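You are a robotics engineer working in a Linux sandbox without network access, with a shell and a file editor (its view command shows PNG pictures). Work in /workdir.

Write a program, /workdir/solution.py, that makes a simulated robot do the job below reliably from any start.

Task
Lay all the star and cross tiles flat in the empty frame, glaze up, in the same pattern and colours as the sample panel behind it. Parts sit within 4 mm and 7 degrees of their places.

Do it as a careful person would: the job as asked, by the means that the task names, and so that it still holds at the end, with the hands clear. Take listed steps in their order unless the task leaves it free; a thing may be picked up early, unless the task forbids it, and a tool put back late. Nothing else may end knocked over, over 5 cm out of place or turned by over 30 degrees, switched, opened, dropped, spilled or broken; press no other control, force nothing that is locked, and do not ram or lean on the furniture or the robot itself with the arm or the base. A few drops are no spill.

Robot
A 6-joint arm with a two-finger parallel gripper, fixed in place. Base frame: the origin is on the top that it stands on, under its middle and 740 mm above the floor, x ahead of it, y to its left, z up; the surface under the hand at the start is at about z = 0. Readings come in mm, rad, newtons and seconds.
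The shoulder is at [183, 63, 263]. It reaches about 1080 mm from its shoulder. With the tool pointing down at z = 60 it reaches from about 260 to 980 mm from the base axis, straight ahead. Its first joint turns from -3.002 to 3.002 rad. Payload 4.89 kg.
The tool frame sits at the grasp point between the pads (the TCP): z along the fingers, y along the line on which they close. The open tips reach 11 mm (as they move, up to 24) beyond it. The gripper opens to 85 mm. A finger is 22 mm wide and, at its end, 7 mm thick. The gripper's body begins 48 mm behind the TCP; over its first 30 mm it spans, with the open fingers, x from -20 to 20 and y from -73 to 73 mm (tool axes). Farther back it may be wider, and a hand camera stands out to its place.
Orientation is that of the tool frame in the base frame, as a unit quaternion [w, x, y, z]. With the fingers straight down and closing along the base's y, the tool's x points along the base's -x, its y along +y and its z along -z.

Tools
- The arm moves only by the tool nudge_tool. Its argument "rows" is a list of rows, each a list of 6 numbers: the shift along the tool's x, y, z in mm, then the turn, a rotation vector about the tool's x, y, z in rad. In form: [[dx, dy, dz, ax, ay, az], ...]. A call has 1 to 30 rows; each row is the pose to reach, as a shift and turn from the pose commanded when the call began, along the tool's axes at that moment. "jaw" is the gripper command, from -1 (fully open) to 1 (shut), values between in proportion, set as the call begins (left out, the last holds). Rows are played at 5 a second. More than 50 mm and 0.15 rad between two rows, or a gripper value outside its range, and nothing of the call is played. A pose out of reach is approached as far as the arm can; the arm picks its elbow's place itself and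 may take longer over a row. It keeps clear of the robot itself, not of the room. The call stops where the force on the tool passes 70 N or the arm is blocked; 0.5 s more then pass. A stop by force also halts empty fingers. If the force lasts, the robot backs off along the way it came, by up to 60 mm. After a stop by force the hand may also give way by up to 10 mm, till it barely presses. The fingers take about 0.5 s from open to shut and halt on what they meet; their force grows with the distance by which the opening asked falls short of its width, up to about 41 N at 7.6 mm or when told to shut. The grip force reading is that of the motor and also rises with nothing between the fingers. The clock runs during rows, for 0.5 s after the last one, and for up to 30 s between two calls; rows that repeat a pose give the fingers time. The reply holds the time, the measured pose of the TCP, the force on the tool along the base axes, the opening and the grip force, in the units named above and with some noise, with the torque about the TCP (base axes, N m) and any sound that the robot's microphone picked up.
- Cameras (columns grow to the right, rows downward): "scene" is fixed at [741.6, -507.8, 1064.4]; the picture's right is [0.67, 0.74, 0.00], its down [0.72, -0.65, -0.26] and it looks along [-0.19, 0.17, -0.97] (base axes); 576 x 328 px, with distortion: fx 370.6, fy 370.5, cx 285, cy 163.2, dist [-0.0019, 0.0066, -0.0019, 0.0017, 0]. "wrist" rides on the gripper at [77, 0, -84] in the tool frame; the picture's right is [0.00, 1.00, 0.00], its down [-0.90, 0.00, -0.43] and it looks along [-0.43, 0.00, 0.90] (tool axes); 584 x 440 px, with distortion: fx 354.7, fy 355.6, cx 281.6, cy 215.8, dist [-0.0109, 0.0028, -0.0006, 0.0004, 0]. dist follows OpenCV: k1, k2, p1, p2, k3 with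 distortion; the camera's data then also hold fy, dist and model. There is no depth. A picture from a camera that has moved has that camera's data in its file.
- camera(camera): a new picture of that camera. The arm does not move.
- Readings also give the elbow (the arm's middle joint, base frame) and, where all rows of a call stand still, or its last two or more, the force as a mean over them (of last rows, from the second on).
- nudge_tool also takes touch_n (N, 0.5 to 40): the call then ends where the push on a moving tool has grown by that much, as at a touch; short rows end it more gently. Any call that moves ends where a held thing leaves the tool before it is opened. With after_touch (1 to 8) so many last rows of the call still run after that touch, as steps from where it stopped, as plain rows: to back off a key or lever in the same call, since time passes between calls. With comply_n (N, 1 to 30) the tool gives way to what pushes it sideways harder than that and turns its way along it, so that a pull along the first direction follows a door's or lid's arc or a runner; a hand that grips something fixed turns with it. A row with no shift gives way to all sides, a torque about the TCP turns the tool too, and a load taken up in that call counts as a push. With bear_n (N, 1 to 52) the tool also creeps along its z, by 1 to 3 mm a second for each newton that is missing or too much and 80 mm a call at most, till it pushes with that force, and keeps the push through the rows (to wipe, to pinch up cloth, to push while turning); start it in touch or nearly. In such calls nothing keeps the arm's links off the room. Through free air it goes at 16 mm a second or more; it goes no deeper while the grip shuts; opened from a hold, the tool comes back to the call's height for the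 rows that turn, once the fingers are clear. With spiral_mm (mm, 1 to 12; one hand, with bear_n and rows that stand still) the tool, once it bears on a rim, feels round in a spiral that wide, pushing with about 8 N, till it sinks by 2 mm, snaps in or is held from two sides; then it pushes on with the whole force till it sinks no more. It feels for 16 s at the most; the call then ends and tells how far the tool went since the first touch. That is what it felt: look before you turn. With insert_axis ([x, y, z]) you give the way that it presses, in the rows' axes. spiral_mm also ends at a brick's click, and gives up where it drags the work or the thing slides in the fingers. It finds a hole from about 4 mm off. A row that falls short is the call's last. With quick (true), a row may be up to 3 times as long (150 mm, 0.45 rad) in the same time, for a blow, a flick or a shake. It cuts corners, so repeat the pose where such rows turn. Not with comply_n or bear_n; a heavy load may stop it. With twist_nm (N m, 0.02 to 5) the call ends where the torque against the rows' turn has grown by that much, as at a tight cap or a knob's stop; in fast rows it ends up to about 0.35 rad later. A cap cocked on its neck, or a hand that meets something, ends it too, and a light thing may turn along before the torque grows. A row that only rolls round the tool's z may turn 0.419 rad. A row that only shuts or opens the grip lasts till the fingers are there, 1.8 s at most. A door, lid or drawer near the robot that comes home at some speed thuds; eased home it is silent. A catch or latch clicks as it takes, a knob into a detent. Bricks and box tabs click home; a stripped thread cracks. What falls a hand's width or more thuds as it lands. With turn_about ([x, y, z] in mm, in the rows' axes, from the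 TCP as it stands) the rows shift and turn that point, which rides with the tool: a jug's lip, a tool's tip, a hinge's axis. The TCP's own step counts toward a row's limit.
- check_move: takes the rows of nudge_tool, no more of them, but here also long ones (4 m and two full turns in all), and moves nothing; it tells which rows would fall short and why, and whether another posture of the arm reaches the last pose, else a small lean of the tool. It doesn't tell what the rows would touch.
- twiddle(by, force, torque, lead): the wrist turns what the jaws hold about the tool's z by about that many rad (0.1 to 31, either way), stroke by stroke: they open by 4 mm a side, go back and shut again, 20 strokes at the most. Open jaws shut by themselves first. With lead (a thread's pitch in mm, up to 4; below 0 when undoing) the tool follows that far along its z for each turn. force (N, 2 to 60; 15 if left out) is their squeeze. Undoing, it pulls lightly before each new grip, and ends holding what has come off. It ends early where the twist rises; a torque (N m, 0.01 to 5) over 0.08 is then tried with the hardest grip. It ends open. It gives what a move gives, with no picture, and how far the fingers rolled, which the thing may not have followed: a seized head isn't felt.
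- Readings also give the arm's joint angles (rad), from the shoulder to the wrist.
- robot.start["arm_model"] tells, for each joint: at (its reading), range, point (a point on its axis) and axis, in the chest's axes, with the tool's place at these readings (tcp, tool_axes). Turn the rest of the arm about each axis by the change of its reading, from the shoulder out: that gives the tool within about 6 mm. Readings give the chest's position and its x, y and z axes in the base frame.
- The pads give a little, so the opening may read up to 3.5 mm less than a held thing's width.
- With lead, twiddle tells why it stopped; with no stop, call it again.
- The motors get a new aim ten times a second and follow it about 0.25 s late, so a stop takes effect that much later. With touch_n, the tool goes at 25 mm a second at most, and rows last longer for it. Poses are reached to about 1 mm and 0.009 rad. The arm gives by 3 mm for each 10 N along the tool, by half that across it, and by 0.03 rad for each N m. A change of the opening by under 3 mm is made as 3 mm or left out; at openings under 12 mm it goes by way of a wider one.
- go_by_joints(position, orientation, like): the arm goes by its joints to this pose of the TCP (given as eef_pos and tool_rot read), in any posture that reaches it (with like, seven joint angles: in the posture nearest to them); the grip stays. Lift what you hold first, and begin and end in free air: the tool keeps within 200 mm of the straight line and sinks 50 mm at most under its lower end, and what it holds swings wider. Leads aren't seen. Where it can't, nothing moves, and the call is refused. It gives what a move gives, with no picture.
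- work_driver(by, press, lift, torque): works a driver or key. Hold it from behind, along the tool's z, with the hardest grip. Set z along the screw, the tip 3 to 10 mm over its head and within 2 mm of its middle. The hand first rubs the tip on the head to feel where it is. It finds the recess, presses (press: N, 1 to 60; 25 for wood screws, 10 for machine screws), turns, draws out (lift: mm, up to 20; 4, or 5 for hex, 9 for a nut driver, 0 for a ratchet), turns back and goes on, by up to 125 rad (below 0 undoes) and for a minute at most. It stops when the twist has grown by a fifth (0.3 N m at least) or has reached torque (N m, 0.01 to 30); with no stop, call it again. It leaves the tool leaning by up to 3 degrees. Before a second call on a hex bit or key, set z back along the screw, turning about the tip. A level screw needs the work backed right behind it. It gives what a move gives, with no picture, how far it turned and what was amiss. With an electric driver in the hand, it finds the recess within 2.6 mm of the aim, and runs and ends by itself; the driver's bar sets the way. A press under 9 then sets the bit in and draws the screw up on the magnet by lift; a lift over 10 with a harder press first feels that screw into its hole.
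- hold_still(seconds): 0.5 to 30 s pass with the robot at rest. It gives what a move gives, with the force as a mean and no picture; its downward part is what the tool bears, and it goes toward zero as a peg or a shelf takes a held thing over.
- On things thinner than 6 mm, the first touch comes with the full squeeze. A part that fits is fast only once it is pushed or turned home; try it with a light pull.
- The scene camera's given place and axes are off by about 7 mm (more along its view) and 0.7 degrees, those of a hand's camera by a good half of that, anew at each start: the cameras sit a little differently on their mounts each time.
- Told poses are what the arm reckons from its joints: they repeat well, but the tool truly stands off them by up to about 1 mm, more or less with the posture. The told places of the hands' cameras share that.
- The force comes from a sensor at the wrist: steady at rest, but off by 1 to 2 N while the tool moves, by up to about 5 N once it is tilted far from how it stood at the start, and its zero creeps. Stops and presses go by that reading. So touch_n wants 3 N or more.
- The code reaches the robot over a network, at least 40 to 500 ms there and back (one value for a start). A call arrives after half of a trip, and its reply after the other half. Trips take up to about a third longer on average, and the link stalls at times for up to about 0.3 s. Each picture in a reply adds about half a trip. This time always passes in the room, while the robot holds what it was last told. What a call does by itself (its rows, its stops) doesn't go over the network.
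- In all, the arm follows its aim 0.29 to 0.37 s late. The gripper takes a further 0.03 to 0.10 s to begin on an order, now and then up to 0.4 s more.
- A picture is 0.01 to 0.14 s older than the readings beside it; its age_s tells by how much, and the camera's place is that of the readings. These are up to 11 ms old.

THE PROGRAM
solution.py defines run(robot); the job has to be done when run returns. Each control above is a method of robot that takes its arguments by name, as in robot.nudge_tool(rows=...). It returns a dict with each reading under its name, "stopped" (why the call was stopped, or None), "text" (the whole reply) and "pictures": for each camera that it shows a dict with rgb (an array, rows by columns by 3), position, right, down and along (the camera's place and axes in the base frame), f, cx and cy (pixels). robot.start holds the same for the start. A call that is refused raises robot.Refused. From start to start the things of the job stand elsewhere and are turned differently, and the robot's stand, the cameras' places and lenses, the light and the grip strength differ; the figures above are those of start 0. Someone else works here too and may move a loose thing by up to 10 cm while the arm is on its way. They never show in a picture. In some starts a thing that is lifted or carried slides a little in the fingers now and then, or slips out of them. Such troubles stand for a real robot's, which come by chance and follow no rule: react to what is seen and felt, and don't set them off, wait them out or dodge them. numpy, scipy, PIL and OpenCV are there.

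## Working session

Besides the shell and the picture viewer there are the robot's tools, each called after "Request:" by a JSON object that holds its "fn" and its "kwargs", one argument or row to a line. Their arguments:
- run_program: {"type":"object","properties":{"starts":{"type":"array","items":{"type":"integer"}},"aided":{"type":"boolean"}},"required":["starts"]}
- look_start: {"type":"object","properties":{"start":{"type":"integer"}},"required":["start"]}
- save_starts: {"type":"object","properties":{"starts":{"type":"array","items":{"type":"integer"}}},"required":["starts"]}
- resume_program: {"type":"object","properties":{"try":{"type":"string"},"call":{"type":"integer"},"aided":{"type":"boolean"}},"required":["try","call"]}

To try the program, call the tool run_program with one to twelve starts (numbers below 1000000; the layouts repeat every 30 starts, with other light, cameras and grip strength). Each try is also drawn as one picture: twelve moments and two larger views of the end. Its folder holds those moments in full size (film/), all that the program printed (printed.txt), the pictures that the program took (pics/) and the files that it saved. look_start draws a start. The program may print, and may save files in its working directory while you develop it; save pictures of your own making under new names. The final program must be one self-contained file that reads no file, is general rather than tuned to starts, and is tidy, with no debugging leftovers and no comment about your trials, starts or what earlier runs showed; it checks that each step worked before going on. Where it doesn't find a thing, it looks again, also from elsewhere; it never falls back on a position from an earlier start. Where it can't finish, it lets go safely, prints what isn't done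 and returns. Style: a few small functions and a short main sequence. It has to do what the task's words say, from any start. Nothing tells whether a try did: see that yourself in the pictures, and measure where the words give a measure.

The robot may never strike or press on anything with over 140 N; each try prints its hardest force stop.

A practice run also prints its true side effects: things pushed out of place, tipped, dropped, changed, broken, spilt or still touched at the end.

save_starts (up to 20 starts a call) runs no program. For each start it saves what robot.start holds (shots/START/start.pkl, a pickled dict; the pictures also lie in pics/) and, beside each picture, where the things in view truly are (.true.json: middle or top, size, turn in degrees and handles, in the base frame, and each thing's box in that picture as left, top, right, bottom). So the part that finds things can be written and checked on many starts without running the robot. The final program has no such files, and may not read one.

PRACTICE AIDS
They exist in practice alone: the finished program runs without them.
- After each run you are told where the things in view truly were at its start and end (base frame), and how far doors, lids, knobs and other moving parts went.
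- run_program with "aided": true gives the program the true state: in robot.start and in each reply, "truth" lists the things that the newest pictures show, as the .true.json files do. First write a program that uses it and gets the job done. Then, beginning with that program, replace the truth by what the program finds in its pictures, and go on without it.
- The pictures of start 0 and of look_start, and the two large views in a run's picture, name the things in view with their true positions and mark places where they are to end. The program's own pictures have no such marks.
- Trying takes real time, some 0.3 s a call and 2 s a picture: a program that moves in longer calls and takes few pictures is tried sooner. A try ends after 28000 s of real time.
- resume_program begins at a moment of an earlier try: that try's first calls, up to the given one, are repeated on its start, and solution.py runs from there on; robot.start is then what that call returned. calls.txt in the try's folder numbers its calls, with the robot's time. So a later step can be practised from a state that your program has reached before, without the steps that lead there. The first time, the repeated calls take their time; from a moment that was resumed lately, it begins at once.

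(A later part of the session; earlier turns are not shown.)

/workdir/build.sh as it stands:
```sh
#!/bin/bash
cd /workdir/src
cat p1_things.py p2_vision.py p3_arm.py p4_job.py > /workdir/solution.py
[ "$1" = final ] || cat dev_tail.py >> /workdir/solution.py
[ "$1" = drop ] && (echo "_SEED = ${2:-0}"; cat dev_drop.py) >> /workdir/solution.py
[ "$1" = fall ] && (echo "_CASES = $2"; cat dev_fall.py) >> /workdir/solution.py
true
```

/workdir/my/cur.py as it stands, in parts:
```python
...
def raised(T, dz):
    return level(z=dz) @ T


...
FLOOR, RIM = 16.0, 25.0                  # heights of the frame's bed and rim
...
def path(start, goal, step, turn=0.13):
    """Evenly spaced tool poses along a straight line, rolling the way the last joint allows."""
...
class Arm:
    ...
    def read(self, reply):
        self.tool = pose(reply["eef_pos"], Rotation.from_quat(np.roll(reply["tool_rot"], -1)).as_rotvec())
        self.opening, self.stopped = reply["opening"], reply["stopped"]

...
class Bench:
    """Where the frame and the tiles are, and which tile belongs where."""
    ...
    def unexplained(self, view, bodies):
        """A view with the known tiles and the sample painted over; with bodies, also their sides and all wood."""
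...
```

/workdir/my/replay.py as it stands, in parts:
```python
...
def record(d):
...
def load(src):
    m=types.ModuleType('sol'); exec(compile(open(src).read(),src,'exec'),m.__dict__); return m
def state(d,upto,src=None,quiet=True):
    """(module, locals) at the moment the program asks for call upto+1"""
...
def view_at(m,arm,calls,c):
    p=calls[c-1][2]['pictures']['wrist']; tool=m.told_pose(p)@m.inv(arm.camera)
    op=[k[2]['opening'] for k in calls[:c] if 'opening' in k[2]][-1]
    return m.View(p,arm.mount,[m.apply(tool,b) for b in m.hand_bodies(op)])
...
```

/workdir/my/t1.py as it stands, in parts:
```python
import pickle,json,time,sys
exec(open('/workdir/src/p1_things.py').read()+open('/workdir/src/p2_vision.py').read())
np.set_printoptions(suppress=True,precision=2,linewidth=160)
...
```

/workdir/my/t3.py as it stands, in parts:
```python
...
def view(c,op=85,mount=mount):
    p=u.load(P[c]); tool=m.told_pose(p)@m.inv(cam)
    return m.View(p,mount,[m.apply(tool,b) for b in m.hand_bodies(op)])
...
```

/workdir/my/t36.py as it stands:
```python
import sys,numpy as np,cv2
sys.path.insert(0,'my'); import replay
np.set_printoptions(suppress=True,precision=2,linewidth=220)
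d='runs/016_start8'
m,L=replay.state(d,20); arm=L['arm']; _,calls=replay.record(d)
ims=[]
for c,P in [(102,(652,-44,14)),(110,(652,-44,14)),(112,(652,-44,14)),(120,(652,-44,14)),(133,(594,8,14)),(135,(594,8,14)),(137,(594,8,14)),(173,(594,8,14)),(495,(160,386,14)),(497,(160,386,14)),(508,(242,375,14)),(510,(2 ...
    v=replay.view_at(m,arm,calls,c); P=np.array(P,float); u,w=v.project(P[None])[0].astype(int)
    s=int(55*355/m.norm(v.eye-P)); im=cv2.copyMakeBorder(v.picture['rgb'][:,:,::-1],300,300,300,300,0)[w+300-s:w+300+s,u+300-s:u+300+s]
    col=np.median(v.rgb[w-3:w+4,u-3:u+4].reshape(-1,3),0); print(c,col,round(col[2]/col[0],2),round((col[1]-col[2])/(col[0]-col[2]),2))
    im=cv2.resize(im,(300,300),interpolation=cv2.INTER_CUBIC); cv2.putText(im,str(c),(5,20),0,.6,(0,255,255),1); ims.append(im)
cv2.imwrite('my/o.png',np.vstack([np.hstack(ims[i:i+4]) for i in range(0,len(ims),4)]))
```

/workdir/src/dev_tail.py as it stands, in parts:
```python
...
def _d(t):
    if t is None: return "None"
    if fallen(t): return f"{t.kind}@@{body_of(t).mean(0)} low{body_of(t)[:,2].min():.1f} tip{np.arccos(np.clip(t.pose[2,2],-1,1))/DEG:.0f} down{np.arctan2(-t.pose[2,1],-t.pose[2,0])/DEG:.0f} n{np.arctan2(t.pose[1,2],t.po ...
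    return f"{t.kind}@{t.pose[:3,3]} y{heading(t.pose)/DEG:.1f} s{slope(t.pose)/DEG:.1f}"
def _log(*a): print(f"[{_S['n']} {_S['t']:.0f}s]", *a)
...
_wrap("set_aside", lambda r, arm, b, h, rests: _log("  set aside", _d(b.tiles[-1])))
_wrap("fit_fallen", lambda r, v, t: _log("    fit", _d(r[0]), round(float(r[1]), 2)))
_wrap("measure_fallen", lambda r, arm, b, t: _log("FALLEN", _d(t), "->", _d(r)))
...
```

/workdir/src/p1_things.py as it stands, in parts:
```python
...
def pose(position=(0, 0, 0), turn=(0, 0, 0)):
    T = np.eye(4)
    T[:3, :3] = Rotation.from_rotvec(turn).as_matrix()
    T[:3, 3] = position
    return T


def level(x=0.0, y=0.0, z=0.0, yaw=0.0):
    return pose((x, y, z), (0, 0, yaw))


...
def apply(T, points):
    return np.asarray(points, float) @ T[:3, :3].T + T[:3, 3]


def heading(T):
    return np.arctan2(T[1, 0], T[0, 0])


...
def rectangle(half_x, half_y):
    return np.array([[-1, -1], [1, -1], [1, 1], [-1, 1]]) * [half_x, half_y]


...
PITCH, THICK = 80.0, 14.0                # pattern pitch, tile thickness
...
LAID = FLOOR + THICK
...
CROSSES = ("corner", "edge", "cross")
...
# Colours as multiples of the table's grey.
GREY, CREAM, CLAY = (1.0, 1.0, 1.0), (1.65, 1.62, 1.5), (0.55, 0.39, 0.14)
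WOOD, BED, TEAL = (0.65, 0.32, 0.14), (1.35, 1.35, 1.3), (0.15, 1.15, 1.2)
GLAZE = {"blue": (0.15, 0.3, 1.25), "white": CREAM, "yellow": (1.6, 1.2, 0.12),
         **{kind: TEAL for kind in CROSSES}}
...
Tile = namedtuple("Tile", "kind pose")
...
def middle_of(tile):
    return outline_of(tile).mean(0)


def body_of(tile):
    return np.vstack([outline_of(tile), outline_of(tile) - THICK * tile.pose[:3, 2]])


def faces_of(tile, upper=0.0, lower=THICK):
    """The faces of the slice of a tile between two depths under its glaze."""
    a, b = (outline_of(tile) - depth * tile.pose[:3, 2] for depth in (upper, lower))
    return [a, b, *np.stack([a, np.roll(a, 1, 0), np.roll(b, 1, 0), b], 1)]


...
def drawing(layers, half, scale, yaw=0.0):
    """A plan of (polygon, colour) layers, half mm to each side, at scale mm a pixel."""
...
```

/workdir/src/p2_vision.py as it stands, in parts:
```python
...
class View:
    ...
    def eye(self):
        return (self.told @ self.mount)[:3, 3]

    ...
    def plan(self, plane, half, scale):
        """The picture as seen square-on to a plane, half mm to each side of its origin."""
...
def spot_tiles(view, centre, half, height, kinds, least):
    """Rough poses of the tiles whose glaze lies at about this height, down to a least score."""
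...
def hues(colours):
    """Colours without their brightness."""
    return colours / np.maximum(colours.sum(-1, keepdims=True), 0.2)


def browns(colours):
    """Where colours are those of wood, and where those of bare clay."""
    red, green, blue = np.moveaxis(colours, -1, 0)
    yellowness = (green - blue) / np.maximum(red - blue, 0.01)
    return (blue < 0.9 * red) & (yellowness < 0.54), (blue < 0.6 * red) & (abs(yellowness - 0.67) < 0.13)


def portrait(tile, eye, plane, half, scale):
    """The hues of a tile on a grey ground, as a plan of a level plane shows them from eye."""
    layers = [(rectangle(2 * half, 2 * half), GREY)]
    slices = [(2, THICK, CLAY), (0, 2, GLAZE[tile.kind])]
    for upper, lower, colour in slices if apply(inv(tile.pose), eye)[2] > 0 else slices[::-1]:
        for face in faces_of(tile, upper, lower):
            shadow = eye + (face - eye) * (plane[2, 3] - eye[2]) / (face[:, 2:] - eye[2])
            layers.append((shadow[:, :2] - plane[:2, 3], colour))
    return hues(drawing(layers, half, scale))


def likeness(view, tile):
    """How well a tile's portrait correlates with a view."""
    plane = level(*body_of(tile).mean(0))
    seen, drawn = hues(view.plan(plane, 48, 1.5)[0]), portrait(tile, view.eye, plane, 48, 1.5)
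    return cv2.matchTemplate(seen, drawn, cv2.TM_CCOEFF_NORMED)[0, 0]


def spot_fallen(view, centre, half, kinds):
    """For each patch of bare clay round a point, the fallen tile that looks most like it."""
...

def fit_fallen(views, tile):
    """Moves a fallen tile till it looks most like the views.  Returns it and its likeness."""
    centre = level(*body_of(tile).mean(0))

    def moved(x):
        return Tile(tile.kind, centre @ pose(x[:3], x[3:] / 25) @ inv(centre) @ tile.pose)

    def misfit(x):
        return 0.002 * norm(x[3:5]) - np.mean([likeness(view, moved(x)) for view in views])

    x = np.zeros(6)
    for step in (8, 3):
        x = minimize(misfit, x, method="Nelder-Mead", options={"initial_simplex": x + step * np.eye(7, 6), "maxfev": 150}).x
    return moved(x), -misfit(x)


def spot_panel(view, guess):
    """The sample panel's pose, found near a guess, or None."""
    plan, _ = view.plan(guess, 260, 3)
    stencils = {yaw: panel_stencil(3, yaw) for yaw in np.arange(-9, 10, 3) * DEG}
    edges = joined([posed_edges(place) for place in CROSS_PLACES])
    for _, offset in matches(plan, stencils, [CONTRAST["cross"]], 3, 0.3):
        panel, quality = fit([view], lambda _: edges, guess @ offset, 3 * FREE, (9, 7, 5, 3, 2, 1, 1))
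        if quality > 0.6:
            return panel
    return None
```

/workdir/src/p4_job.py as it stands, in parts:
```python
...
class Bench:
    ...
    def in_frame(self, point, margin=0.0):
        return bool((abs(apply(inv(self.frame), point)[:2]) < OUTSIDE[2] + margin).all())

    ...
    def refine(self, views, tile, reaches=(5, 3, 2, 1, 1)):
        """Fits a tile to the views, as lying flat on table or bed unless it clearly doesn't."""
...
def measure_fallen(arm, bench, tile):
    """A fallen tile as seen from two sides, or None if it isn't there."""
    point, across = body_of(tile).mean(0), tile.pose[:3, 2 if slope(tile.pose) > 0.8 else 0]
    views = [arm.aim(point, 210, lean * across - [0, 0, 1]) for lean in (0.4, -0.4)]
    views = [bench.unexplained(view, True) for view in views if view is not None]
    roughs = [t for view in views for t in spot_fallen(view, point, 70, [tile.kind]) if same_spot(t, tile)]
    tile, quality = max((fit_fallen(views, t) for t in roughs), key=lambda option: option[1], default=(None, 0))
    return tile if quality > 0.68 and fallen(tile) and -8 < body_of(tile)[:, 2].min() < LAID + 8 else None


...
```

```bash
cd /workdir; cut -c1-200 runs/016_start8/printed.txt | head -120; ls runs
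```

```text
[8 15s] calib [ 2.3  2.4  4.  -5.5  1.8 -1.3] [478.3 210.    0. ] -1.38 0.99 4
[11 22s] sample [ -6.3 318.9 132.   62.1   0.6   1.3] ['white', 'yellow', 'blue', 'blue', 'yellow', 'white']
[24 49s] survey 18 {}
[35 78s]   set aside edge@@[684.3  34.5  15.9] low1.3 tip90 down-90 n-61
[36 80s] UPSET edge@@[684.3  34.5  15.9] low1.3 tip90 down-90 n-61 
[38 82s] LOOK_FOR [687.6  28.3  15.9] {'edge': 1} -> {} ['cross@[693.9 161.7  14. ] y30.5 s0.0', 'cross@[812.8  77.7  14. ] y4.6 s0.0', 'edge@@[687.7  35.7  19.5] low5.0 tip90 down-90 n-60']
[42 87s]     fit edge@@[684.9  34.4  14.7] low-0.0 tip91 down-90 n-62 0.92
[42 87s]     fit edge@@[685.1  34.6  14.7] low-0.3 tip90 down-91 n-62 0.92
[42 87s] FALLEN edge@@[687.7  35.7  19.5] low5.0 tip90 down-90 n-60 -> edge@@[685.1  34.6  14.7] low-0.3 tip90 down-91 n-62
[51 110s] LOOK_FOR [678.   47.2 107.7] {'edge': 1} -> {} ['cross@[693.9 161.7  14. ] y30.5 s0.0', 'cross@[812.8  77.7  14. ] y4.6 s0.0', 'edge@[680.7  42.4  14. ] y28.6 s0.0']
[51 110s] RESULT edge 0 {} []
[63 142s]   set aside corner@@[504.5  39.3  14.6] low0.7 tip90 down-180 n59
[64 144s] UPSET corner@@[504.5  39.3  14.6] low0.7 tip90 down-180 n59 
[68 148s] LOOK_FOR [508.1  45.3  14.7] {'corner': 1} -> {} ['corner@@[501.1  38.2  18.8] low5.0 tip90 down180 n60']
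[72 153s]     fit corner@@[504.5  39.3  14.2] low0.2 tip91 down180 n56 0.93
[72 153s] FALLEN corner@@[501.1  38.2  18.8] low5.0 tip90 down180 n60 -> corner@@[504.5  39.3  14.2] low0.2 tip91 down180 n56
[81 175s] LOOK_FOR [489.1  32.9 107.1] {'corner': 1} -> {} ['yellow@[344.1  31.4  14. ] y1.0 s0.0', 'corner@[488.4  42.   14. ] y-126.4 s0.0']
[81 175s] RESULT corner 0 {} []
[93 209s]   set aside edge@@[653.1 -24.1  15.9] low1.3 tip90 down-90 n-91
[100 224s] UPSET edge@@[653.1 -24.1  15.9] low1.3 tip90 down-90 n-91 over
[108 233s] LOOK_FOR [652.9 -31.1  15.9] {'edge': 1} -> {} ['edge@@[652.3 -41.   12. ] low5.0 tip180 down-0 n180']
[112 238s] FALLEN edge@@[652.3 -41.   12. ] low5.0 tip180 down-0 n180 -> None
[118 244s] LOOK_FOR [652.3 -41.    5. ] {'edge': 1} -> {} ['edge@@[653.5 -44.1  12. ] low5.0 tip180 down-0 n180']
[122 248s]     fit edge@@[651.9 -45.6   3.8] low-4.2 tip178 down-42 n-140 0.94
[122 248s] FALLEN edge@@[653.5 -44.1  12. ] low5.0 tip180 down-0 n180 -> edge@@[651.9 -45.6   3.8] low-4.2 tip178 down-42 n-140
[130 268s]   set aside edge@@[594.    6.9   7.3] low0.3 tip180 down-78 n-104
[135 273s] FALLEN edge@@[594.    6.9   7.3] low0.3 tip180 down-78 n-104 -> None
[141 278s] LOOK_FOR [594.    6.9   0.3] {'edge': 1} -> {} ['corner@[488.3  41.9  14. ] y-126.4 s0.0', 'edge@@[595.6   8.4  12. ] low5.0 tip180 down-0 n180']
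[145 282s] FALLEN edge@@[595.6   8.4  12. ] low5.0 tip180 down-0 n180 -> None
[153 291s] LOOK_FOR [595.6   8.4   5. ] {'edge': 1} -> {} ['corner@[488.5  42.2  14. ] y-126.5 s0.0', 'edge@@[593.7  11.   12. ] low5.0 tip180 down-0 n180']
[157 295s] FALLEN edge@@[593.7  11.   12. ] low5.0 tip180 down-0 n180 -> None
[165 304s] LOOK_FOR [593.7  11.    5. ] {'edge': 1} -> {} ['corner@[488.3  42.2  14. ] y-126.4 s0.0', 'edge@@[593.7  11.1  12. ] low5.0 tip180 down-0 n180']
[165 304s] RESULT edge 1 {} ['edge@@[593.7  11.1  12. ] low5.0 tip180 down-0 n180']
[167 309s] no upset grasp corner@[424.  368.3  14. ] y46.7 s0.0
[171 315s] FALLEN edge@@[593.7  11.1  12. ] low5.0 tip180 down-0 n180 -> None
[179 322s] LOOK_FOR [593.7  11.1   5. ] {'edge': 1} -> {'edge': 1} ['corner@[488.3  42.2  14. ] y-126.4 s0.0']
[179 322s] RESULT corner 1 {'edge': 1} []
[204 368s] HINTS [array([189.6,  80.4,  14. ])]
[212 380s] LOOK_FOR [189.6  80.4  14. ] {'edge': 1} -> {'edge': 1} ['blue@[233.3 118.1  14. ] y29.3 s0.0']
[220 392s] LOOK_FOR [408.4 211.7  14. ] {'edge': 1} -> {'edge': 1} []
[228 402s] LOOK_FOR [548.3 208.3  14. ] {'edge': 1} -> {'edge': 1} ['corner@[572.  339.5  14. ] y-5.7 s0.0']
[236 411s] LOOK_FOR [782.8 392.7  14. ] {'edge': 1} -> {'edge': 1} ['edge@[680.6 422.3  14. ] y40.6 s0.0', 'edge@[679.5 321.6  14. ] y1.0 s0.0', 'edge@[798.6 292.1  14. ] y-17.2 s0.0', 'edge@[816.1 42
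[244 422s] LOOK_FOR [776.1 112.8  14. ] {'edge': 1} -> {'edge': 1} ['cross@[693.7 162.   14. ] y30.6 s0.0', 'cross@[812.7  77.9  14. ] y4.6 s0.0', 'edge@[841.  214.3  14. ] y2.4 s0.0']
[252 431s] LOOK_FOR [482.4 379.9  14. ] {'edge': 1} -> {'edge': 1} ['corner@[572.  339.5  14. ] y-5.7 s0.0', 'corner@[335.9 381.6  14. ] y26.2 s0.0', 'corner@[424.  368.3  14. ] y46.7 s0.0']
[260 443s] LOOK_FOR [192.3 376.9  14. ] {'edge': 1} -> {'edge': 1} ['corner@[335.9 381.6  14. ] y26.2 s0.0', 'yellow@[154.7 465.4  14. ] y2.6 s0.0', 'white@[223.3 237.5  14. ] y26.0 s0.0', 'blue@[262.
[268 456s] LOOK_FOR [186.3 127.   14. ] {'edge': 1} -> {'edge': 1} ['white@[223.1 238.   14. ] y26.0 s0.0', 'blue@[233.3 118.   14. ] y29.4 s0.0']
[276 466s] LOOK_FOR [472.8 -19.9  14. ] {'edge': 1} -> {'edge': 1} ['yellow@[344.1  31.4  14. ] y1.0 s0.0', 'corner@[488.5  42.2  14. ] y-126.4 s0.0']
[284 476s] LOOK_FOR [752.  -56.7  14. ] {'edge': 1} -> {'edge': 1} ['cross@[812.7  77.9  14. ] y4.6 s0.0']
[292 486s] LOOK_FOR [929.4 249.2  14. ] {'edge': 1} -> {'edge': 1} ['edge@[798.6 292.1  14. ] y-17.2 s0.0', 'edge@[840.6 213.5  14. ] y2.4 s0.0']
[300 495s] LOOK_FOR [766.2 533.2  14. ] {'edge': 1} -> {'edge': 1} ['edge@[680.6 422.3  14. ] y40.6 s0.0', 'edge@[816.1 427.3  14. ] y-22.8 s0.0']
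[308 507s] LOOK_FOR [206.1 536.6  14. ] {'edge': 1} -> {'edge': 1} ['yellow@[154.8 465.4  14. ] y2.6 s0.0']
[316 518s] LOOK_FOR [ 59.2 250.1  14. ] {'edge': 1} -> {'edge': 1} ['white@[109.9 259.1  14. ] y1.9 s0.0']
[325 533s] LOOK_FOR [222.2 -43.9  14. ] {'edge': 1} -> {'edge': 1} ['yellow@[344.1  31.4  14. ] y1.0 s0.0']
[325 533s] survey 17 {'edge': 1}
[327 537s] CLOSE cross@[693.7 162.   14. ] y30.6 s0.0 -> None
[327 537s] RESULT cross 1 {'cross': 1} []
[362 599s] LOOK_FOR [408.1 211.4  14. ] {'cross': 1} -> {'cross': 1} []
[370 608s] LOOK_FOR [548.1 208.1  14. ] {'cross': 1} -> {'cross': 1} ['corner@[572.  339.5  14. ] y-5.7 s0.0']
[378 617s] LOOK_FOR [782.6 392.5  14. ] {'cross': 1} -> {'cross': 1} ['edge@[680.6 422.3  14. ] y40.6 s0.0', 'edge@[679.5 321.6  14. ] y1.0 s0.0', 'edge@[798.4 291.8  14. ] y-17.2 s0.0', 'edge@[816.3 
[386 626s] LOOK_FOR [775.9 112.6  14. ] {'cross': 1} -> {'cross': 1} ['cross@[812.7  77.7  14. ] y4.6 s0.0', 'edge@[840.6 213.5  14. ] y2.4 s0.0', 'edge@[751.4 231.9  14. ] y-146.0 s0.0']
[394 636s] LOOK_FOR [482.2 379.7  14. ] {'cross': 1} -> {'cross': 1} ['corner@[572.  339.5  14. ] y-5.7 s0.0', 'corner@[335.9 381.6  14. ] y26.2 s0.0', 'corner@[424.1 368.4  14. ] y46.7 s0.0']
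[402 647s] LOOK_FOR [192.1 376.7  14. ] {'cross': 1} -> {'cross': 1} ['corner@[335.9 381.6  14. ] y26.2 s0.0', 'yellow@[154.6 465.4  14. ] y2.6 s0.0', 'white@[223.1 238.   14. ] y26.0 s0.0', 'blue@[26
[410 659s] LOOK_FOR [186.  126.8  14. ] {'cross': 1} -> {'cross': 1} ['white@[222.9 237.7  14. ] y26.0 s0.0', 'blue@[233.3 117.9  14. ] y29.3 s0.0']
[418 669s] LOOK_FOR [472.6 -20.2  14. ] {'cross': 1} -> {'cross': 1} ['yellow@[344.1  31.4  14. ] y1.0 s0.0', 'corner@[488.4  41.9  14. ] y-126.3 s0.0']
[426 678s] LOOK_FOR [751.8 -56.9  14. ] {'cross': 1} -> {'cross': 1} ['cross@[812.7  77.7  14. ] y4.6 s0.0']
[434 686s] LOOK_FOR [929.2 248.9  14. ] {'cross': 1} -> {'cross': 1} ['edge@[798.4 291.8  14. ] y-17.2 s0.0', 'edge@[840.7 213.7  14. ] y2.4 s0.0']
[442 694s] LOOK_FOR [766.  532.9  14. ] {'cross': 1} -> {'cross': 1} ['edge@[680.6 422.3  14. ] y40.6 s0.0', 'edge@[816.3 427.1  14. ] y-22.8 s0.0']
[450 705s] LOOK_FOR [205.9 536.4  14. ] {'cross': 1} -> {'cross': 1} ['yellow@[154.8 465.2  14. ] y2.6 s0.0']
[458 716s] LOOK_FOR [ 59.  249.9  14. ] {'cross': 1} -> {'cross': 1} ['white@[109.8 259.4  14. ] y2.0 s0.0']
[467 730s] LOOK_FOR [221.9 -44.1  14. ] {'cross': 1} -> {'cross': 1} ['yellow@[344.1  31.4  14. ] y1.0 s0.0']
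[467 730s] survey 17 {'cross': 1}
[478 755s]   set aside blue@@[181.3 346.8  36.2] low0.5 tip90 down67 n119
[485 770s] UPSET blue@@[181.3 346.8  36.2] low0.5 tip90 down67 n119 over
[493 779s] LOOK_FOR [178.  352.9  36.3] {'cross': 1, 'blue': 1} -> {'cross': 1} ['yellow@[154.8 465.2  14. ] y2.6 s0.0', 'white@[222.9 237.7  14. ] y26.0 s0.0', 'white@[109.8 259.4  14. ] y2.0 s0.0', 
[497 783s]     fit blue@@[160.4 386.2   5.1] low-5.7 tip174 down-149 n155 0.9
[497 783s] FALLEN blue@@[168.7 382.6  12. ] low5.0 tip180 down-0 n0 -> blue@@[160.4 386.2   5.1] low-5.7 tip174 down-149 n155
[505 802s]   set aside blue@@[241.6 376.    8.4] low1.3 tip180 down101 n-103
[510 807s] FALLEN blue@@[241.6 376.    8.4] low1.3 tip180 down101 n-103 -> None
[518 815s] LOOK_FOR [241.6 375.9   1.4] {'blue': 1} -> {'cross': 1, 'blue': 1} ['corner@[335.9 381.6  14. ] y26.2 s0.0', 'yellow@[154.8 465.2  14. ] y2.6 s0.0', 'white@[222.9 237.7  14. ] y26.0 s0.0']
[518 815s] RESULT blue 1 {'cross': 1, 'blue': 1} []
[553 875s] LOOK_FOR [408.3 211.8  14. ] {'cross': 1, 'blue': 1} -> {'cross': 1, 'blue': 1} []
[561 885s] LOOK_FOR [548.3 208.4  14. ] {'cross': 1, 'blue': 1} -> {'cross': 1, 'blue': 1} ['corner@[572.  339.5  14. ] y-5.7 s0.0']
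[569 894s] LOOK_FOR [782.8 392.8  14. ] {'cross': 1, 'blue': 1} -> {'cross': 1, 'blue': 1} ['edge@[680.6 422.3  14. ] y40.6 s0.0', 'edge@[679.5 321.6  14. ] y1.0 s0.0', 'edge@[798.6 292.1  14. ] y-17.
[577 906s] LOOK_FOR [776.  112.8  14. ] {'cross': 1, 'blue': 1} -> {'cross': 1, 'blue': 1} ['cross@[812.6  77.9  14. ] y4.6 s0.0', 'edge@[840.7 213.7  14. ] y2.4 s0.0', 'edge@[751.4 231.9  14. ] y-146
[585 916s] LOOK_FOR [482.4 380.   14. ] {'cross': 1, 'blue': 1} -> {'cross': 1, 'blue': 1} ['corner@[572.  339.5  14. ] y-5.7 s0.0', 'corner@[335.9 381.6  14. ] y26.2 s0.0', 'corner@[424.2 368.4  14. 
[593 927s] LOOK_FOR [192.2 377.   14. ] {'cross': 1, 'blue': 1} -> {'cross': 1} ['corner@[335.9 381.6  14. ] y26.2 s0.0', 'yellow@[154.7 465.3  14. ] y2.6 s0.0', 'white@[222.9 237.7  14. ] y26.0 s0.0'
[601 939s] LOOK_FOR [186.2 127.1  14. ] {'cross': 1} -> {'cross': 1} ['white@[223.1 237.6  14. ] y26.0 s0.0', 'blue@[233.5 118.   14. ] y29.3 s0.0']
[609 948s] LOOK_FOR [472.7 -19.9  14. ] {'cross': 1} -> {'cross': 1} ['yellow@[344.1  31.4  14. ] y1.0 s0.0', 'corner@[488.5  42.1  14. ] y-126.5 s0.0']
[617 958s] LOOK_FOR [751.9 -56.6  14. ] {'cross': 1} -> {'cross': 1} ['cross@[812.6  77.9  14. ] y4.6 s0.0']
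[625 968s] LOOK_FOR [929.4 249.2  14. ] {'cross': 1} -> {'cross': 1} ['edge@[798.6 292.1  14. ] y-17.2 s0.0', 'edge@[840.8 213.8  14. ] y2.4 s0.0']
[633 976s] LOOK_FOR [766.2 533.2  14. ] {'cross': 1} -> {'cross': 1} ['edge@[680.6 422.3  14. ] y40.6 s0.0', 'edge@[816.6 427.   14. ] y-22.8 s0.0']
[641 989s] LOOK_FOR [206.1 536.7  14. ] {'cross': 1} -> {'cross': 1} ['yellow@[154.9 465.4  14. ] y2.6 s0.0']
[649 1000s] LOOK_FOR [ 59.1 250.2  14. ] {'cross': 1} -> {'cross': 1} ['white@[110.  259.2  14. ] y2.0 s0.0']
[658 1014s] LOOK_FOR [222.1 -43.8  14. ] {'cross': 1} -> {'cross': 1} ['yellow@[344.1  31.4  14. ] y1.0 s0.0']
[658 1014s] survey 17 {'cross': 1}
[659 1016s] real 765 cpu 84
002_start1
003_start0
004_start0
005_start0
006_start0
007_start0
007_start2
007_start4
007_start9
008_start9
009_start9
010_start12
010_start17
010_start6
010_start9
011_start3
011_start9
012_start6
013_start6
014_start13
014_start19
014_start5
014_start7
015_start10
015_start11
015_start37
015_start8
016_start8
```

```bash
cd /workdir; python my/t36.py
```

```text
102 [1.3 1.  0.7] 0.55 0.52
110 [1.4 1.1 0.8] 0.56 0.52
112 [1.2 1.  0.6] 0.53 0.53
120 [1.3 1.  0.7] 0.56 0.51
133 [1.4 1.1 0.8] 0.58 0.5
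135 [1.2 1.  0.7] 0.53 0.51
137 [1.3 1.  0.7] 0.54 0.52
173 [1.3 1.  0.7] 0.56 0.52
495 [1.3 1.  0.7] 0.56 0.53
497 [1.4 1.1 0.8] 0.56 0.5
508 [1.3 1.  0.7] 0.54 0.53
510 [1.4 1.1 0.8] 0.56 0.53
```

```bash
cd /workdir; python - <<'E'
import re
p='src/p1_things.py'; s=open(p).read()
s=s.replace("GREY, CREAM, CLAY = (1.0, 1.0, 1.0), (1.65, 1.62, 1.5), (0.55, 0.39, 0.14)\n",
"GREY, CREAM = (1.0, 1.0, 1.0), (1.65, 1.62, 1.5)\nCLAY, LIT_CLAY = (0.55, 0.39, 0.14), (1.3, 1.0, 0.7)\n")
open(p,'w').write(s)
p='src/p2_vision.py'; s=open(p).read()
s=s.replace("""    return (blue < 0.9 * red) & (yellowness < 0.54), (blue < 0.6 * red) & (abs(yellowness - 0.67) < 0.13)
""","""    wooden = yellowness < np.where(red > 0.9, 0.42, 0.54)
    return wooden & (blue < 0.9 * red), ~wooden & (yellowness < 0.8) & (blue < 0.7 * red)
""")
s=s.replace("""    layers = [(rectangle(2 * half, 2 * half), GREY)]
    slices = [(2, THICK, CLAY), (0, 2, GLAZE[tile.kind])]
    for upper, lower, colour in slices if apply(inv(tile.pose), eye)[2] > 0 else slices[::-1]:
        for face in faces_of(tile, upper, lower):
            shadow = eye + (face - eye) * (plane[2, 3] - eye[2]) / (face[:, 2:] - eye[2])
            layers.append((shadow[:, :2] - plane[:2, 3], colour))
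    return hues(drawing(layers, half, scale))
""","""    faces = [(face, GLAZE[tile.kind]) for face in faces_of(tile, 0, 2)] + [(face, CLAY) for face in faces_of(tile, 2)]
    if apply(inv(tile.pose), eye)[2] > 0:
        faces.reverse()
    elif tile.pose[2, 2] < -0.5:
        faces.append((faces_of(tile)[1], LIT_CLAY))
    layers = [(rectangle(2 * half, 2 * half), GREY)]
    for face, colour in faces:
        shadow = eye + (face - eye) * (plane[2, 3] - eye[2]) / (face[:, 2:] - eye[2])
        layers.append((shadow[:, :2] - plane[:2, 3], colour))
    return hues(drawing(layers, half, scale))
""")
open(p,'w').write(s)
E
./build.sh final; cp solution.py my/cur.py
cat > my/t37.py <<'E'
import sys,numpy as np,cv2,time
sys.path.insert(0,'my'); import replay
np.set_printoptions(suppress=True,precision=1,linewidth=220)
d='runs/016_start8'
m0,L=replay.state(d,30); arm=L['arm']; b0=L['bench']; _,calls=replay.record(d)
m=replay.load('my/cur.py')
def D(t): return f"{t.kind} mid{m.body_of(t).mean(0)} low {m.body_of(t)[:,2].min():.1f} tip {np.arccos(np.clip(t.pose[2,2],-1,1))/m.DEG:.0f} h {m.heading(t.pose)/m.DEG:.0f}"
ims=[]
for pair,P,kind in [((110,112),(652,-44,14),'edge'),((120,122),(652,-44,14),'edge'),((133,135),(594,8,14),'edge'),((143,145),(594,8,14),'edge'),((495,497),(160,386,14),'blue'),((508,510),(242,375,14),'blue'),((40,42),(685,34,14),'edge'),((70,72),(504,39,14),'corner')]:
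    P=np.array(P,float)
    b=m.Bench(b0.frame); b.sample=b0.sample; b.pattern=b0.pattern; b.tiles=[m.Tile(*t) for t in b0.tiles if m.norm((m.middle_of(t)-P)[:2])>40]
    try: views=[b.unexplained(replay.view_at(m,arm,calls,c),True) for c in pair]
    except KeyError: print(pair,'nopic'); continue
    t0=time.time()
    roughs=[t for v in views for t in m.spot_fallen(v,P,70,[kind]) if m.norm((m.middle_of(t)-P)[:2])<30]
    print(pair,[(D(t),round(float(max(m.likeness(v,t) for v in views)),2)) for t in roughs])
    for r in roughs:
        t,q=m.fit_fallen(views,r); print('    ',D(t),round(float(q),2),round(time.time()-t0,1))
    row=[]
    for v in views:
        pl=m.level(*m.body_of(t).mean(0)); a=m.hues(v.plan(pl,48,.5)[0]); bb=m.portrait(t,v.eye,pl,48,.5)
        row+=[a,bb]
    ims.append(np.hstack(row))
im=np.vstack([np.hstack(ims[i:i+2]) for i in range(0,len(ims)-1,2)])
cv2.imwrite('my/o.png',np.uint8(np.clip(im[:,:,::-1]*400,0,255)))
E
python my/t37.py
```

```text
(110, 112) [('edge mid[652.1 -47.7  12. ] low 5.0 tip 180 h -0', 0.92), ('edge mid[654.  -44.4  12. ] low 5.0 tip 180 h -0', 0.89)]
     edge mid[652.2 -45.7   4.6] low -4.5 tip 175 h -1 0.95 2.1
     edge mid[652.1 -45.8   4.1] low -5.8 tip 172 h -1 0.95 4.0
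(120, 122) [('edge mid[651.  -45.1  12. ] low 5.0 tip 180 h -0', 0.93), ('edge mid[654.3 -44.   12. ] low 5.0 tip 180 h -0', 0.89)]
     edge mid[651.7 -45.3   6.8] low -4.4 tip 169 h -0 0.93 2.6
     edge mid[651.9 -45.4   5.4] low -4.1 tip 173 h -1 0.94 4.7
(133, 135) [('edge mid[593.7   4.8  12. ] low 5.0 tip 180 h -0', 0.91), ('edge mid[595.3   8.   12. ] low 5.0 tip 180 h -0', 0.88)]
     edge mid[593.8   6.8   6.3] low -4.6 tip 170 h -2 0.93 2.4
     edge mid[593.7   6.9   3.9] low -7.5 tip 168 h -2 0.94 4.5
(143, 145) [('edge mid[593.3   5.6  12. ] low 5.0 tip 180 h -0', 0.91), ('edge mid[596.6   6.9  12. ] low 5.0 tip 180 h -0', 0.83)]
     edge mid[593.7   7.    4.2] low -7.3 tip 167 h -2 0.93 2.4
     edge mid[594.    6.8   4.2] low -4.4 tip 176 h -2 0.95 4.4
(495, 497) [('blue mid[164.2 387.8  12. ] low 5.0 tip 180 h 180', 0.81), ('blue mid[157.7 385.4  12. ] low 5.0 tip 180 h 180', 0.9)]
     blue mid[161.  386.    7.2] low -1.0 tip 178 h -175 0.91 2.6
     blue mid[160.5 386.1   5.9] low -3.6 tip 176 h -174 0.91 4.8
(508, 510) [('blue mid[244.2 374.9  12. ] low 5.0 tip 180 h 180', 0.95), ('blue mid[240.9 375.8  12. ] low 5.0 tip 180 h 180', 0.94)]
     blue mid[242.4 376.1   4.1] low -5.0 tip 177 h 178 0.96 2.5
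     blue mid[242.5 376.1   4.1] low -3.5 tip 179 h 179 0.96 5.2
(40, 42) [('edge mid[685.2  37.4  19.5] low 5.0 tip 90 h 30', 0.87), ('edge mid[684.6  33.5  19.5] low 5.0 tip 90 h 30', 0.9)]
     edge mid[685.1  34.5  14.7] low -0.1 tip 91 h 28 0.92 2.7
     edge mid[684.9  34.5  14.7] low -0.1 tip 91 h 28 0.92 4.9
(70, 72) [('corner mid[503.7  37.4  18.8] low 5.0 tip 90 h -91', 0.9), ('corner mid[505.   40.1  18.8] low 5.0 tip 90 h -91', 0.84)]
     corner mid[504.4  39.3  14. ] low 0.1 tip 90 h -92 0.93 2.2
     corner mid[504.5  39.3  13.9] low -0.1 tip 90 h 139 0.93 3.8
```

View /workdir/my/o.png

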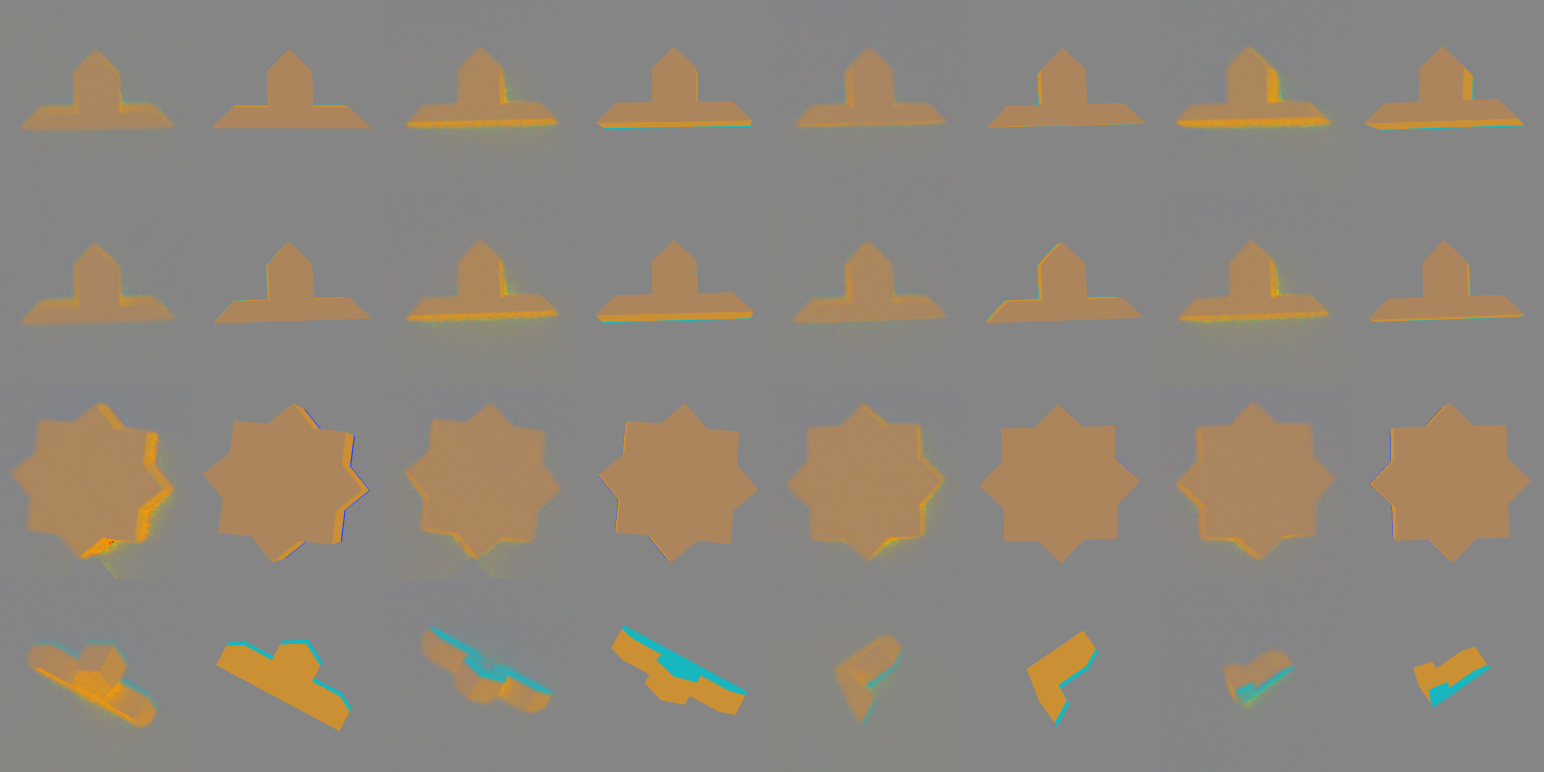

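```bash
cd /workdir; python - <<'E'
p='src/p2_vision.py'; s=open(p).read()
a=s.index("def fit_fallen"); b=s.index("def spot_panel")
s=s[:a]+'''def fit_fallen(views, tile, ground=None):
    """Moves a fallen tile, freely or along a ground, till it looks most like the views.  Returns it and a score."""
    ways = np.eye(6)
    if ground is not None:
        tile, ways = Tile(tile.kind, raised(tile.pose, ground - body_of(tile)[:, 2].min())), ways[[0, 1, 5]]
    centre, x = level(*body_of(tile).mean(0)), np.zeros(len(ways))

    def moved(x):
        return Tile(tile.kind, centre @ pose(x @ ways[:, :3], x @ ways[:, 3:] / 25) @ inv(centre) @ tile.pose)

    def misfit(x):
        return 0.002 * norm(x @ ways[:, 3:5]) - np.mean([likeness(view, moved(x)) for view in views])

    for step in (8, 3):
        options = {"initial_simplex": x + step * np.eye(len(x) + 1, len(x)), "maxfev": 25 * len(x)}
        x = minimize(misfit, x, method="Nelder-Mead", options=options).x
    return moved(x), -misfit(x) - 0.05 * (ground is None)


'''+s[b:]
open(p,'w').write(s)
p='src/p4_job.py'; s=open(p).read()
s=s.replace("""    tile, quality = max((fit_fallen(views, t) for t in roughs), key=lambda option: option[1], default=(None, 0))
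    return tile if quality > 0.68 and""","""    fits = [fit_fallen(views, t, ground) for t in roughs for ground in (FLOOR * bench.in_frame(point), None)]
    tile, quality = max(fits, key=lambda option: option[1], default=(None, 0))
    return tile if quality > 0.65 and""")
open(p,'w').write(s)
p='src/dev_tail.py'; s=open(p).read()
s=s.replace("lambda r, v, t: _log(\"    fit\", _d(r[0]),","lambda r, v, t, g: _log(\"    fit\", g, _d(r[0]),")
open(p,'w').write(s)
p='my/t37.py'; s=open(p).read()
s=s.replace("""    for r in roughs:
        t,q=m.fit_fallen(views,r);""","""    for r,g in [(r,g) for r in roughs for g in (None,0)]:
        t,q=m.fit_fallen(views,r,g);""")
open(p,'w').write(s)
E
./build.sh final; cp solution.py my/cur.py; python my/t37.py
```

```text
(110, 112) [('edge mid[652.1 -47.7  12. ] low 5.0 tip 180 h -0', 0.92), ('edge mid[654.  -44.4  12. ] low 5.0 tip 180 h -0', 0.89)]
     edge mid[652.2 -45.7   4.6] low -4.5 tip 175 h -1 0.9 2.8
     edge mid[652.2 -45.9   7. ] low -0.0 tip 180 h -1 0.93 3.9
     edge mid[652.1 -45.8   4.1] low -5.8 tip 172 h -1 0.9 6.0
     edge mid[652.2 -45.9   7. ] low 0.0 tip 180 h -1 0.93 7.1
(120, 122) [('edge mid[651.  -45.1  12. ] low 5.0 tip 180 h -0', 0.93), ('edge mid[654.3 -44.   12. ] low 5.0 tip 180 h -0', 0.89)]
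     edge mid[651.7 -45.3   6.8] low -4.4 tip 169 h -0 0.88 2.4
     edge mid[651.8 -45.5   7. ] low -0.0 tip 180 h -1 0.92 3.5
     edge mid[651.9 -45.4   5.4] low -4.1 tip 173 h -1 0.89 5.5
     edge mid[651.9 -45.6   7. ] low -0.0 tip 180 h -1 0.92 6.6
(133, 135) [('edge mid[593.7   4.8  12. ] low 5.0 tip 180 h -0', 0.91), ('edge mid[595.3   8.   12. ] low 5.0 tip 180 h -0', 0.88)]
     edge mid[593.8   6.8   6.3] low -4.6 tip 170 h -2 0.88 2.7
     edge mid[594.    6.7   7. ] low 0.0 tip 180 h -1 0.93 3.8
     edge mid[593.7   6.9   3.9] low -7.5 tip 168 h -2 0.89 6.0
     edge mid[593.9   6.7   7. ] low -0.0 tip 180 h -3 0.93 7.1
(143, 145) [('edge mid[593.3   5.6  12. ] low 5.0 tip 180 h -0', 0.91), ('edge mid[596.6   6.9  12. ] low 5.0 tip 180 h -0', 0.83)]
     edge mid[593.7   7.    4.2] low -7.3 tip 167 h -2 0.88 2.7
     edge mid[594.1   6.8   7. ] low 0.0 tip 180 h -2 0.93 3.7
     edge mid[594.    6.8   4.2] low -4.4 tip 176 h -2 0.9 5.8
     edge mid[593.7   6.8   7. ] low -0.0 tip 180 h -2 0.92 6.8
(495, 497) [('blue mid[164.2 387.8  12. ] low 5.0 tip 180 h 180', 0.81), ('blue mid[157.7 385.4  12. ] low 5.0 tip 180 h 180', 0.9)]
     blue mid[161.  386.    7.2] low -1.0 tip 178 h -175 0.86 2.3
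     blue mid[160.5 386.    7. ] low 0.0 tip 180 h -174 0.91 3.3
     blue mid[160.5 386.1   5.9] low -3.6 tip 176 h -174 0.86 5.2
     blue mid[160.5 386.1   7. ] low 0.0 tip 180 h -174 0.91 6.2
(508, 510) [('blue mid[244.2 374.9  12. ] low 5.0 tip 180 h 180', 0.95), ('blue mid[240.9 375.8  12. ] low 5.0 tip 180 h 180', 0.94)]
     blue mid[242.4 376.1   4.1] low -5.0 tip 177 h 178 0.91 2.1
     blue mid[242.  375.9   7. ] low -0.0 tip 180 h 178 0.95 3.0
     blue mid[242.5 376.1   4.1] low -3.5 tip 179 h 179 0.91 4.7
     blue mid[242.2 375.9   7. ] low 0.0 tip 180 h 178 0.95 5.5
(40, 42) [('edge mid[685.2  37.4  19.5] low 5.0 tip 90 h 30', 0.87), ('edge mid[684.6  33.5  19.5] low 5.0 tip 90 h 30', 0.9)]
     edge mid[685.1  34.5  14.7] low -0.1 tip 91 h 28 0.87 1.9
     edge mid[685.   34.5  14.5] low 0.0 tip 90 h 28 0.92 2.8
     edge mid[684.9  34.5  14.7] low -0.1 tip 91 h 28 0.87 4.6
     edge mid[685.   34.6  14.5] low 0.0 tip 90 h 28 0.92 5.4
(70, 72) [('corner mid[503.7  37.4  18.8] low 5.0 tip 90 h -91', 0.9), ('corner mid[505.   40.1  18.8] low 5.0 tip 90 h -91', 0.84)]
     corner mid[504.4  39.3  14. ] low 0.1 tip 90 h -92 0.88 2.1
     corner mid[504.5  39.4  13.8] low 0.0 tip 90 h -96 0.93 3.0
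     corner mid[504.5  39.3  13.9] low -0.1 tip 90 h 139 0.88 4.7
     corner mid[504.4  39.4  13.8] low 0.0 tip 90 h -96 0.93 5.6
```

```bash
cd /workdir; grep -n "def fit_fallen" -A22 src/p2_vision.py; grep -n "def discover" -A24 src/p4_job.py
```

```text
285:def fit_fallen(views, tile, ground=None):
286-    """Moves a fallen tile, freely or along a ground, till it looks most like the views.  Returns it and a score."""
287-    ways = np.eye(6)
288-    if ground is not None:
289-        tile, ways = Tile(tile.kind, raised(tile.pose, ground - body_of(tile)[:, 2].min())), ways[[0, 1, 5]]
290-    centre, x = level(*body_of(tile).mean(0)), np.zeros(len(ways))
291-
292-    def moved(x):
293-        return Tile(tile.kind, centre @ pose(x @ ways[:, :3], x @ ways[:, 3:] / 25) @ inv(centre) @ tile.pose)
294-
295-    def misfit(x):
296-        return 0.002 * norm(x @ ways[:, 3:5]) - np.mean([likeness(view, moved(x)) for view in views])
297-
298-    for step in (8, 3):
299-        options = {"initial_simplex": x + step * np.eye(len(x) + 1, len(x)), "maxfev": 25 * len(x)}
300-        x = minimize(misfit, x, method="Nelder-Mead", options=options).x
301-    return moved(x), -misfit(x) - 0.05 * (ground is None)
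302-
303-
304-def spot_panel(view, guess):
305-    """The sample panel's pose, found near a guess, or None."""
306-    plan, _ = view.plan(guess, 260, 3)
307-    stencils = {yaw: panel_stencil(3, yaw) for yaw in np.arange(-9, 10, 3) * DEG}
151:    def discover(self, view, centre, half):
152-        """Looks in a view for the tiles that are missing; from close by, also for fallen ones."""
153-        if not self.missing():
154-            return
155-        kinds, close = list(self.missing()), norm(view.eye - centre) < 320
156-        rest, bare = self.unexplained(view, False), self.unexplained(view, True)
157-        down = [t for t in spot_fallen(bare, centre, half, kinds) if likeness(bare, t) > 0.7] if close else []
158-        fits = [self.refine([rest], rough) for height in (THICK, LAID + THICK / 2)
159-                for rough in spot_tiles(rest, centre, half, height, kinds, 0.3 if close else 0.5)]
160-        fits.sort(key=lambda f: -f[1] ** 2 * len(tile_edges(f[0].kind).points) ** 0.3 * (1 + 0.2 * lies_flat(f[0])))
161-        for tile, _ in fits:
162-            if self.plausible(rest, tile) and (lies_flat(tile) or not any(same_spot(tile, t) for t in down)):
163-                rest.erase([outline_of(tile)])
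164-                down = [t for t in down if not same_spot(tile, t)]
165-                if in_full_view(view, tile) and self.missing()[tile.kind]:
166-                    self.tiles.append(tile)
167-        for tile in down:
168-            if in_full_view(view, tile) and self.missing()[tile.kind]:
169-                self.tiles.append(tile)
170-
171-    def plausible(self, view, tile):
172-        """Whether a view bears a tile out, at a place where one can lie."""
173-        middle = middle_of(tile)
174-        return (fit_tile([view], tile, FLAT / 10, (1,))[1] > (0.7 if lies_flat(tile) else 0.62)
175-                and (lies_flat(tile) or (THICK - 3 < middle[2] < LAID + 30 and norm(view.eye - middle) < 320))
```

```bash
cd /workdir; python - <<'E'
p='src/p4_job.py'; s=open(p).read()
s=s.replace('''        """Looks in a view for the tiles that are missing; from close by, also for fallen ones."""
        if not self.missing():
            return
        kinds, close = list(self.missing()), norm(view.eye - centre) < 320
        rest, bare = self.unexplained(view, False), self.unexplained(view, True)
        down = [t for t in spot_fallen(bare, centre, half, kinds) if likeness(bare, t) > 0.7] if close else []
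        fits = [self.refine([rest], rough) for height in (THICK, LAID + THICK / 2)
                for rough in spot_tiles(rest, centre, half, height, kinds, 0.3 if close else 0.5)]
''','''        """Looks in a view for the tiles that are missing; from close by, also for fallen ones.

        A part of a cross looks like a smaller tile, so all crosses are tried and the largest that fits wins.
        """
        missing, close = list(self.missing()), norm(view.eye - centre) < 320
        if not missing:
            return
        kinds = missing + [kind for kind in CROSSES if kind not in missing and set(missing) & set(CROSSES)]
        rest, bare = self.unexplained(view, False), self.unexplained(view, True)
        down = [t for t in spot_fallen(bare, centre, half, missing) if likeness(bare, t) > 0.7] if close else []
        fits = [self.refine([rest], rough) for height in (THICK, LAID + THICK / 2)
                for rough in spot_tiles(rest, centre, half, height, kinds, 0.3 if close else 0.5)]
''')
open(p,'w').write(s)
E
./build.sh fall '[("edge",1),("corner",1),("cross",1),("blue",1)]'
```

```text
(no output)
```

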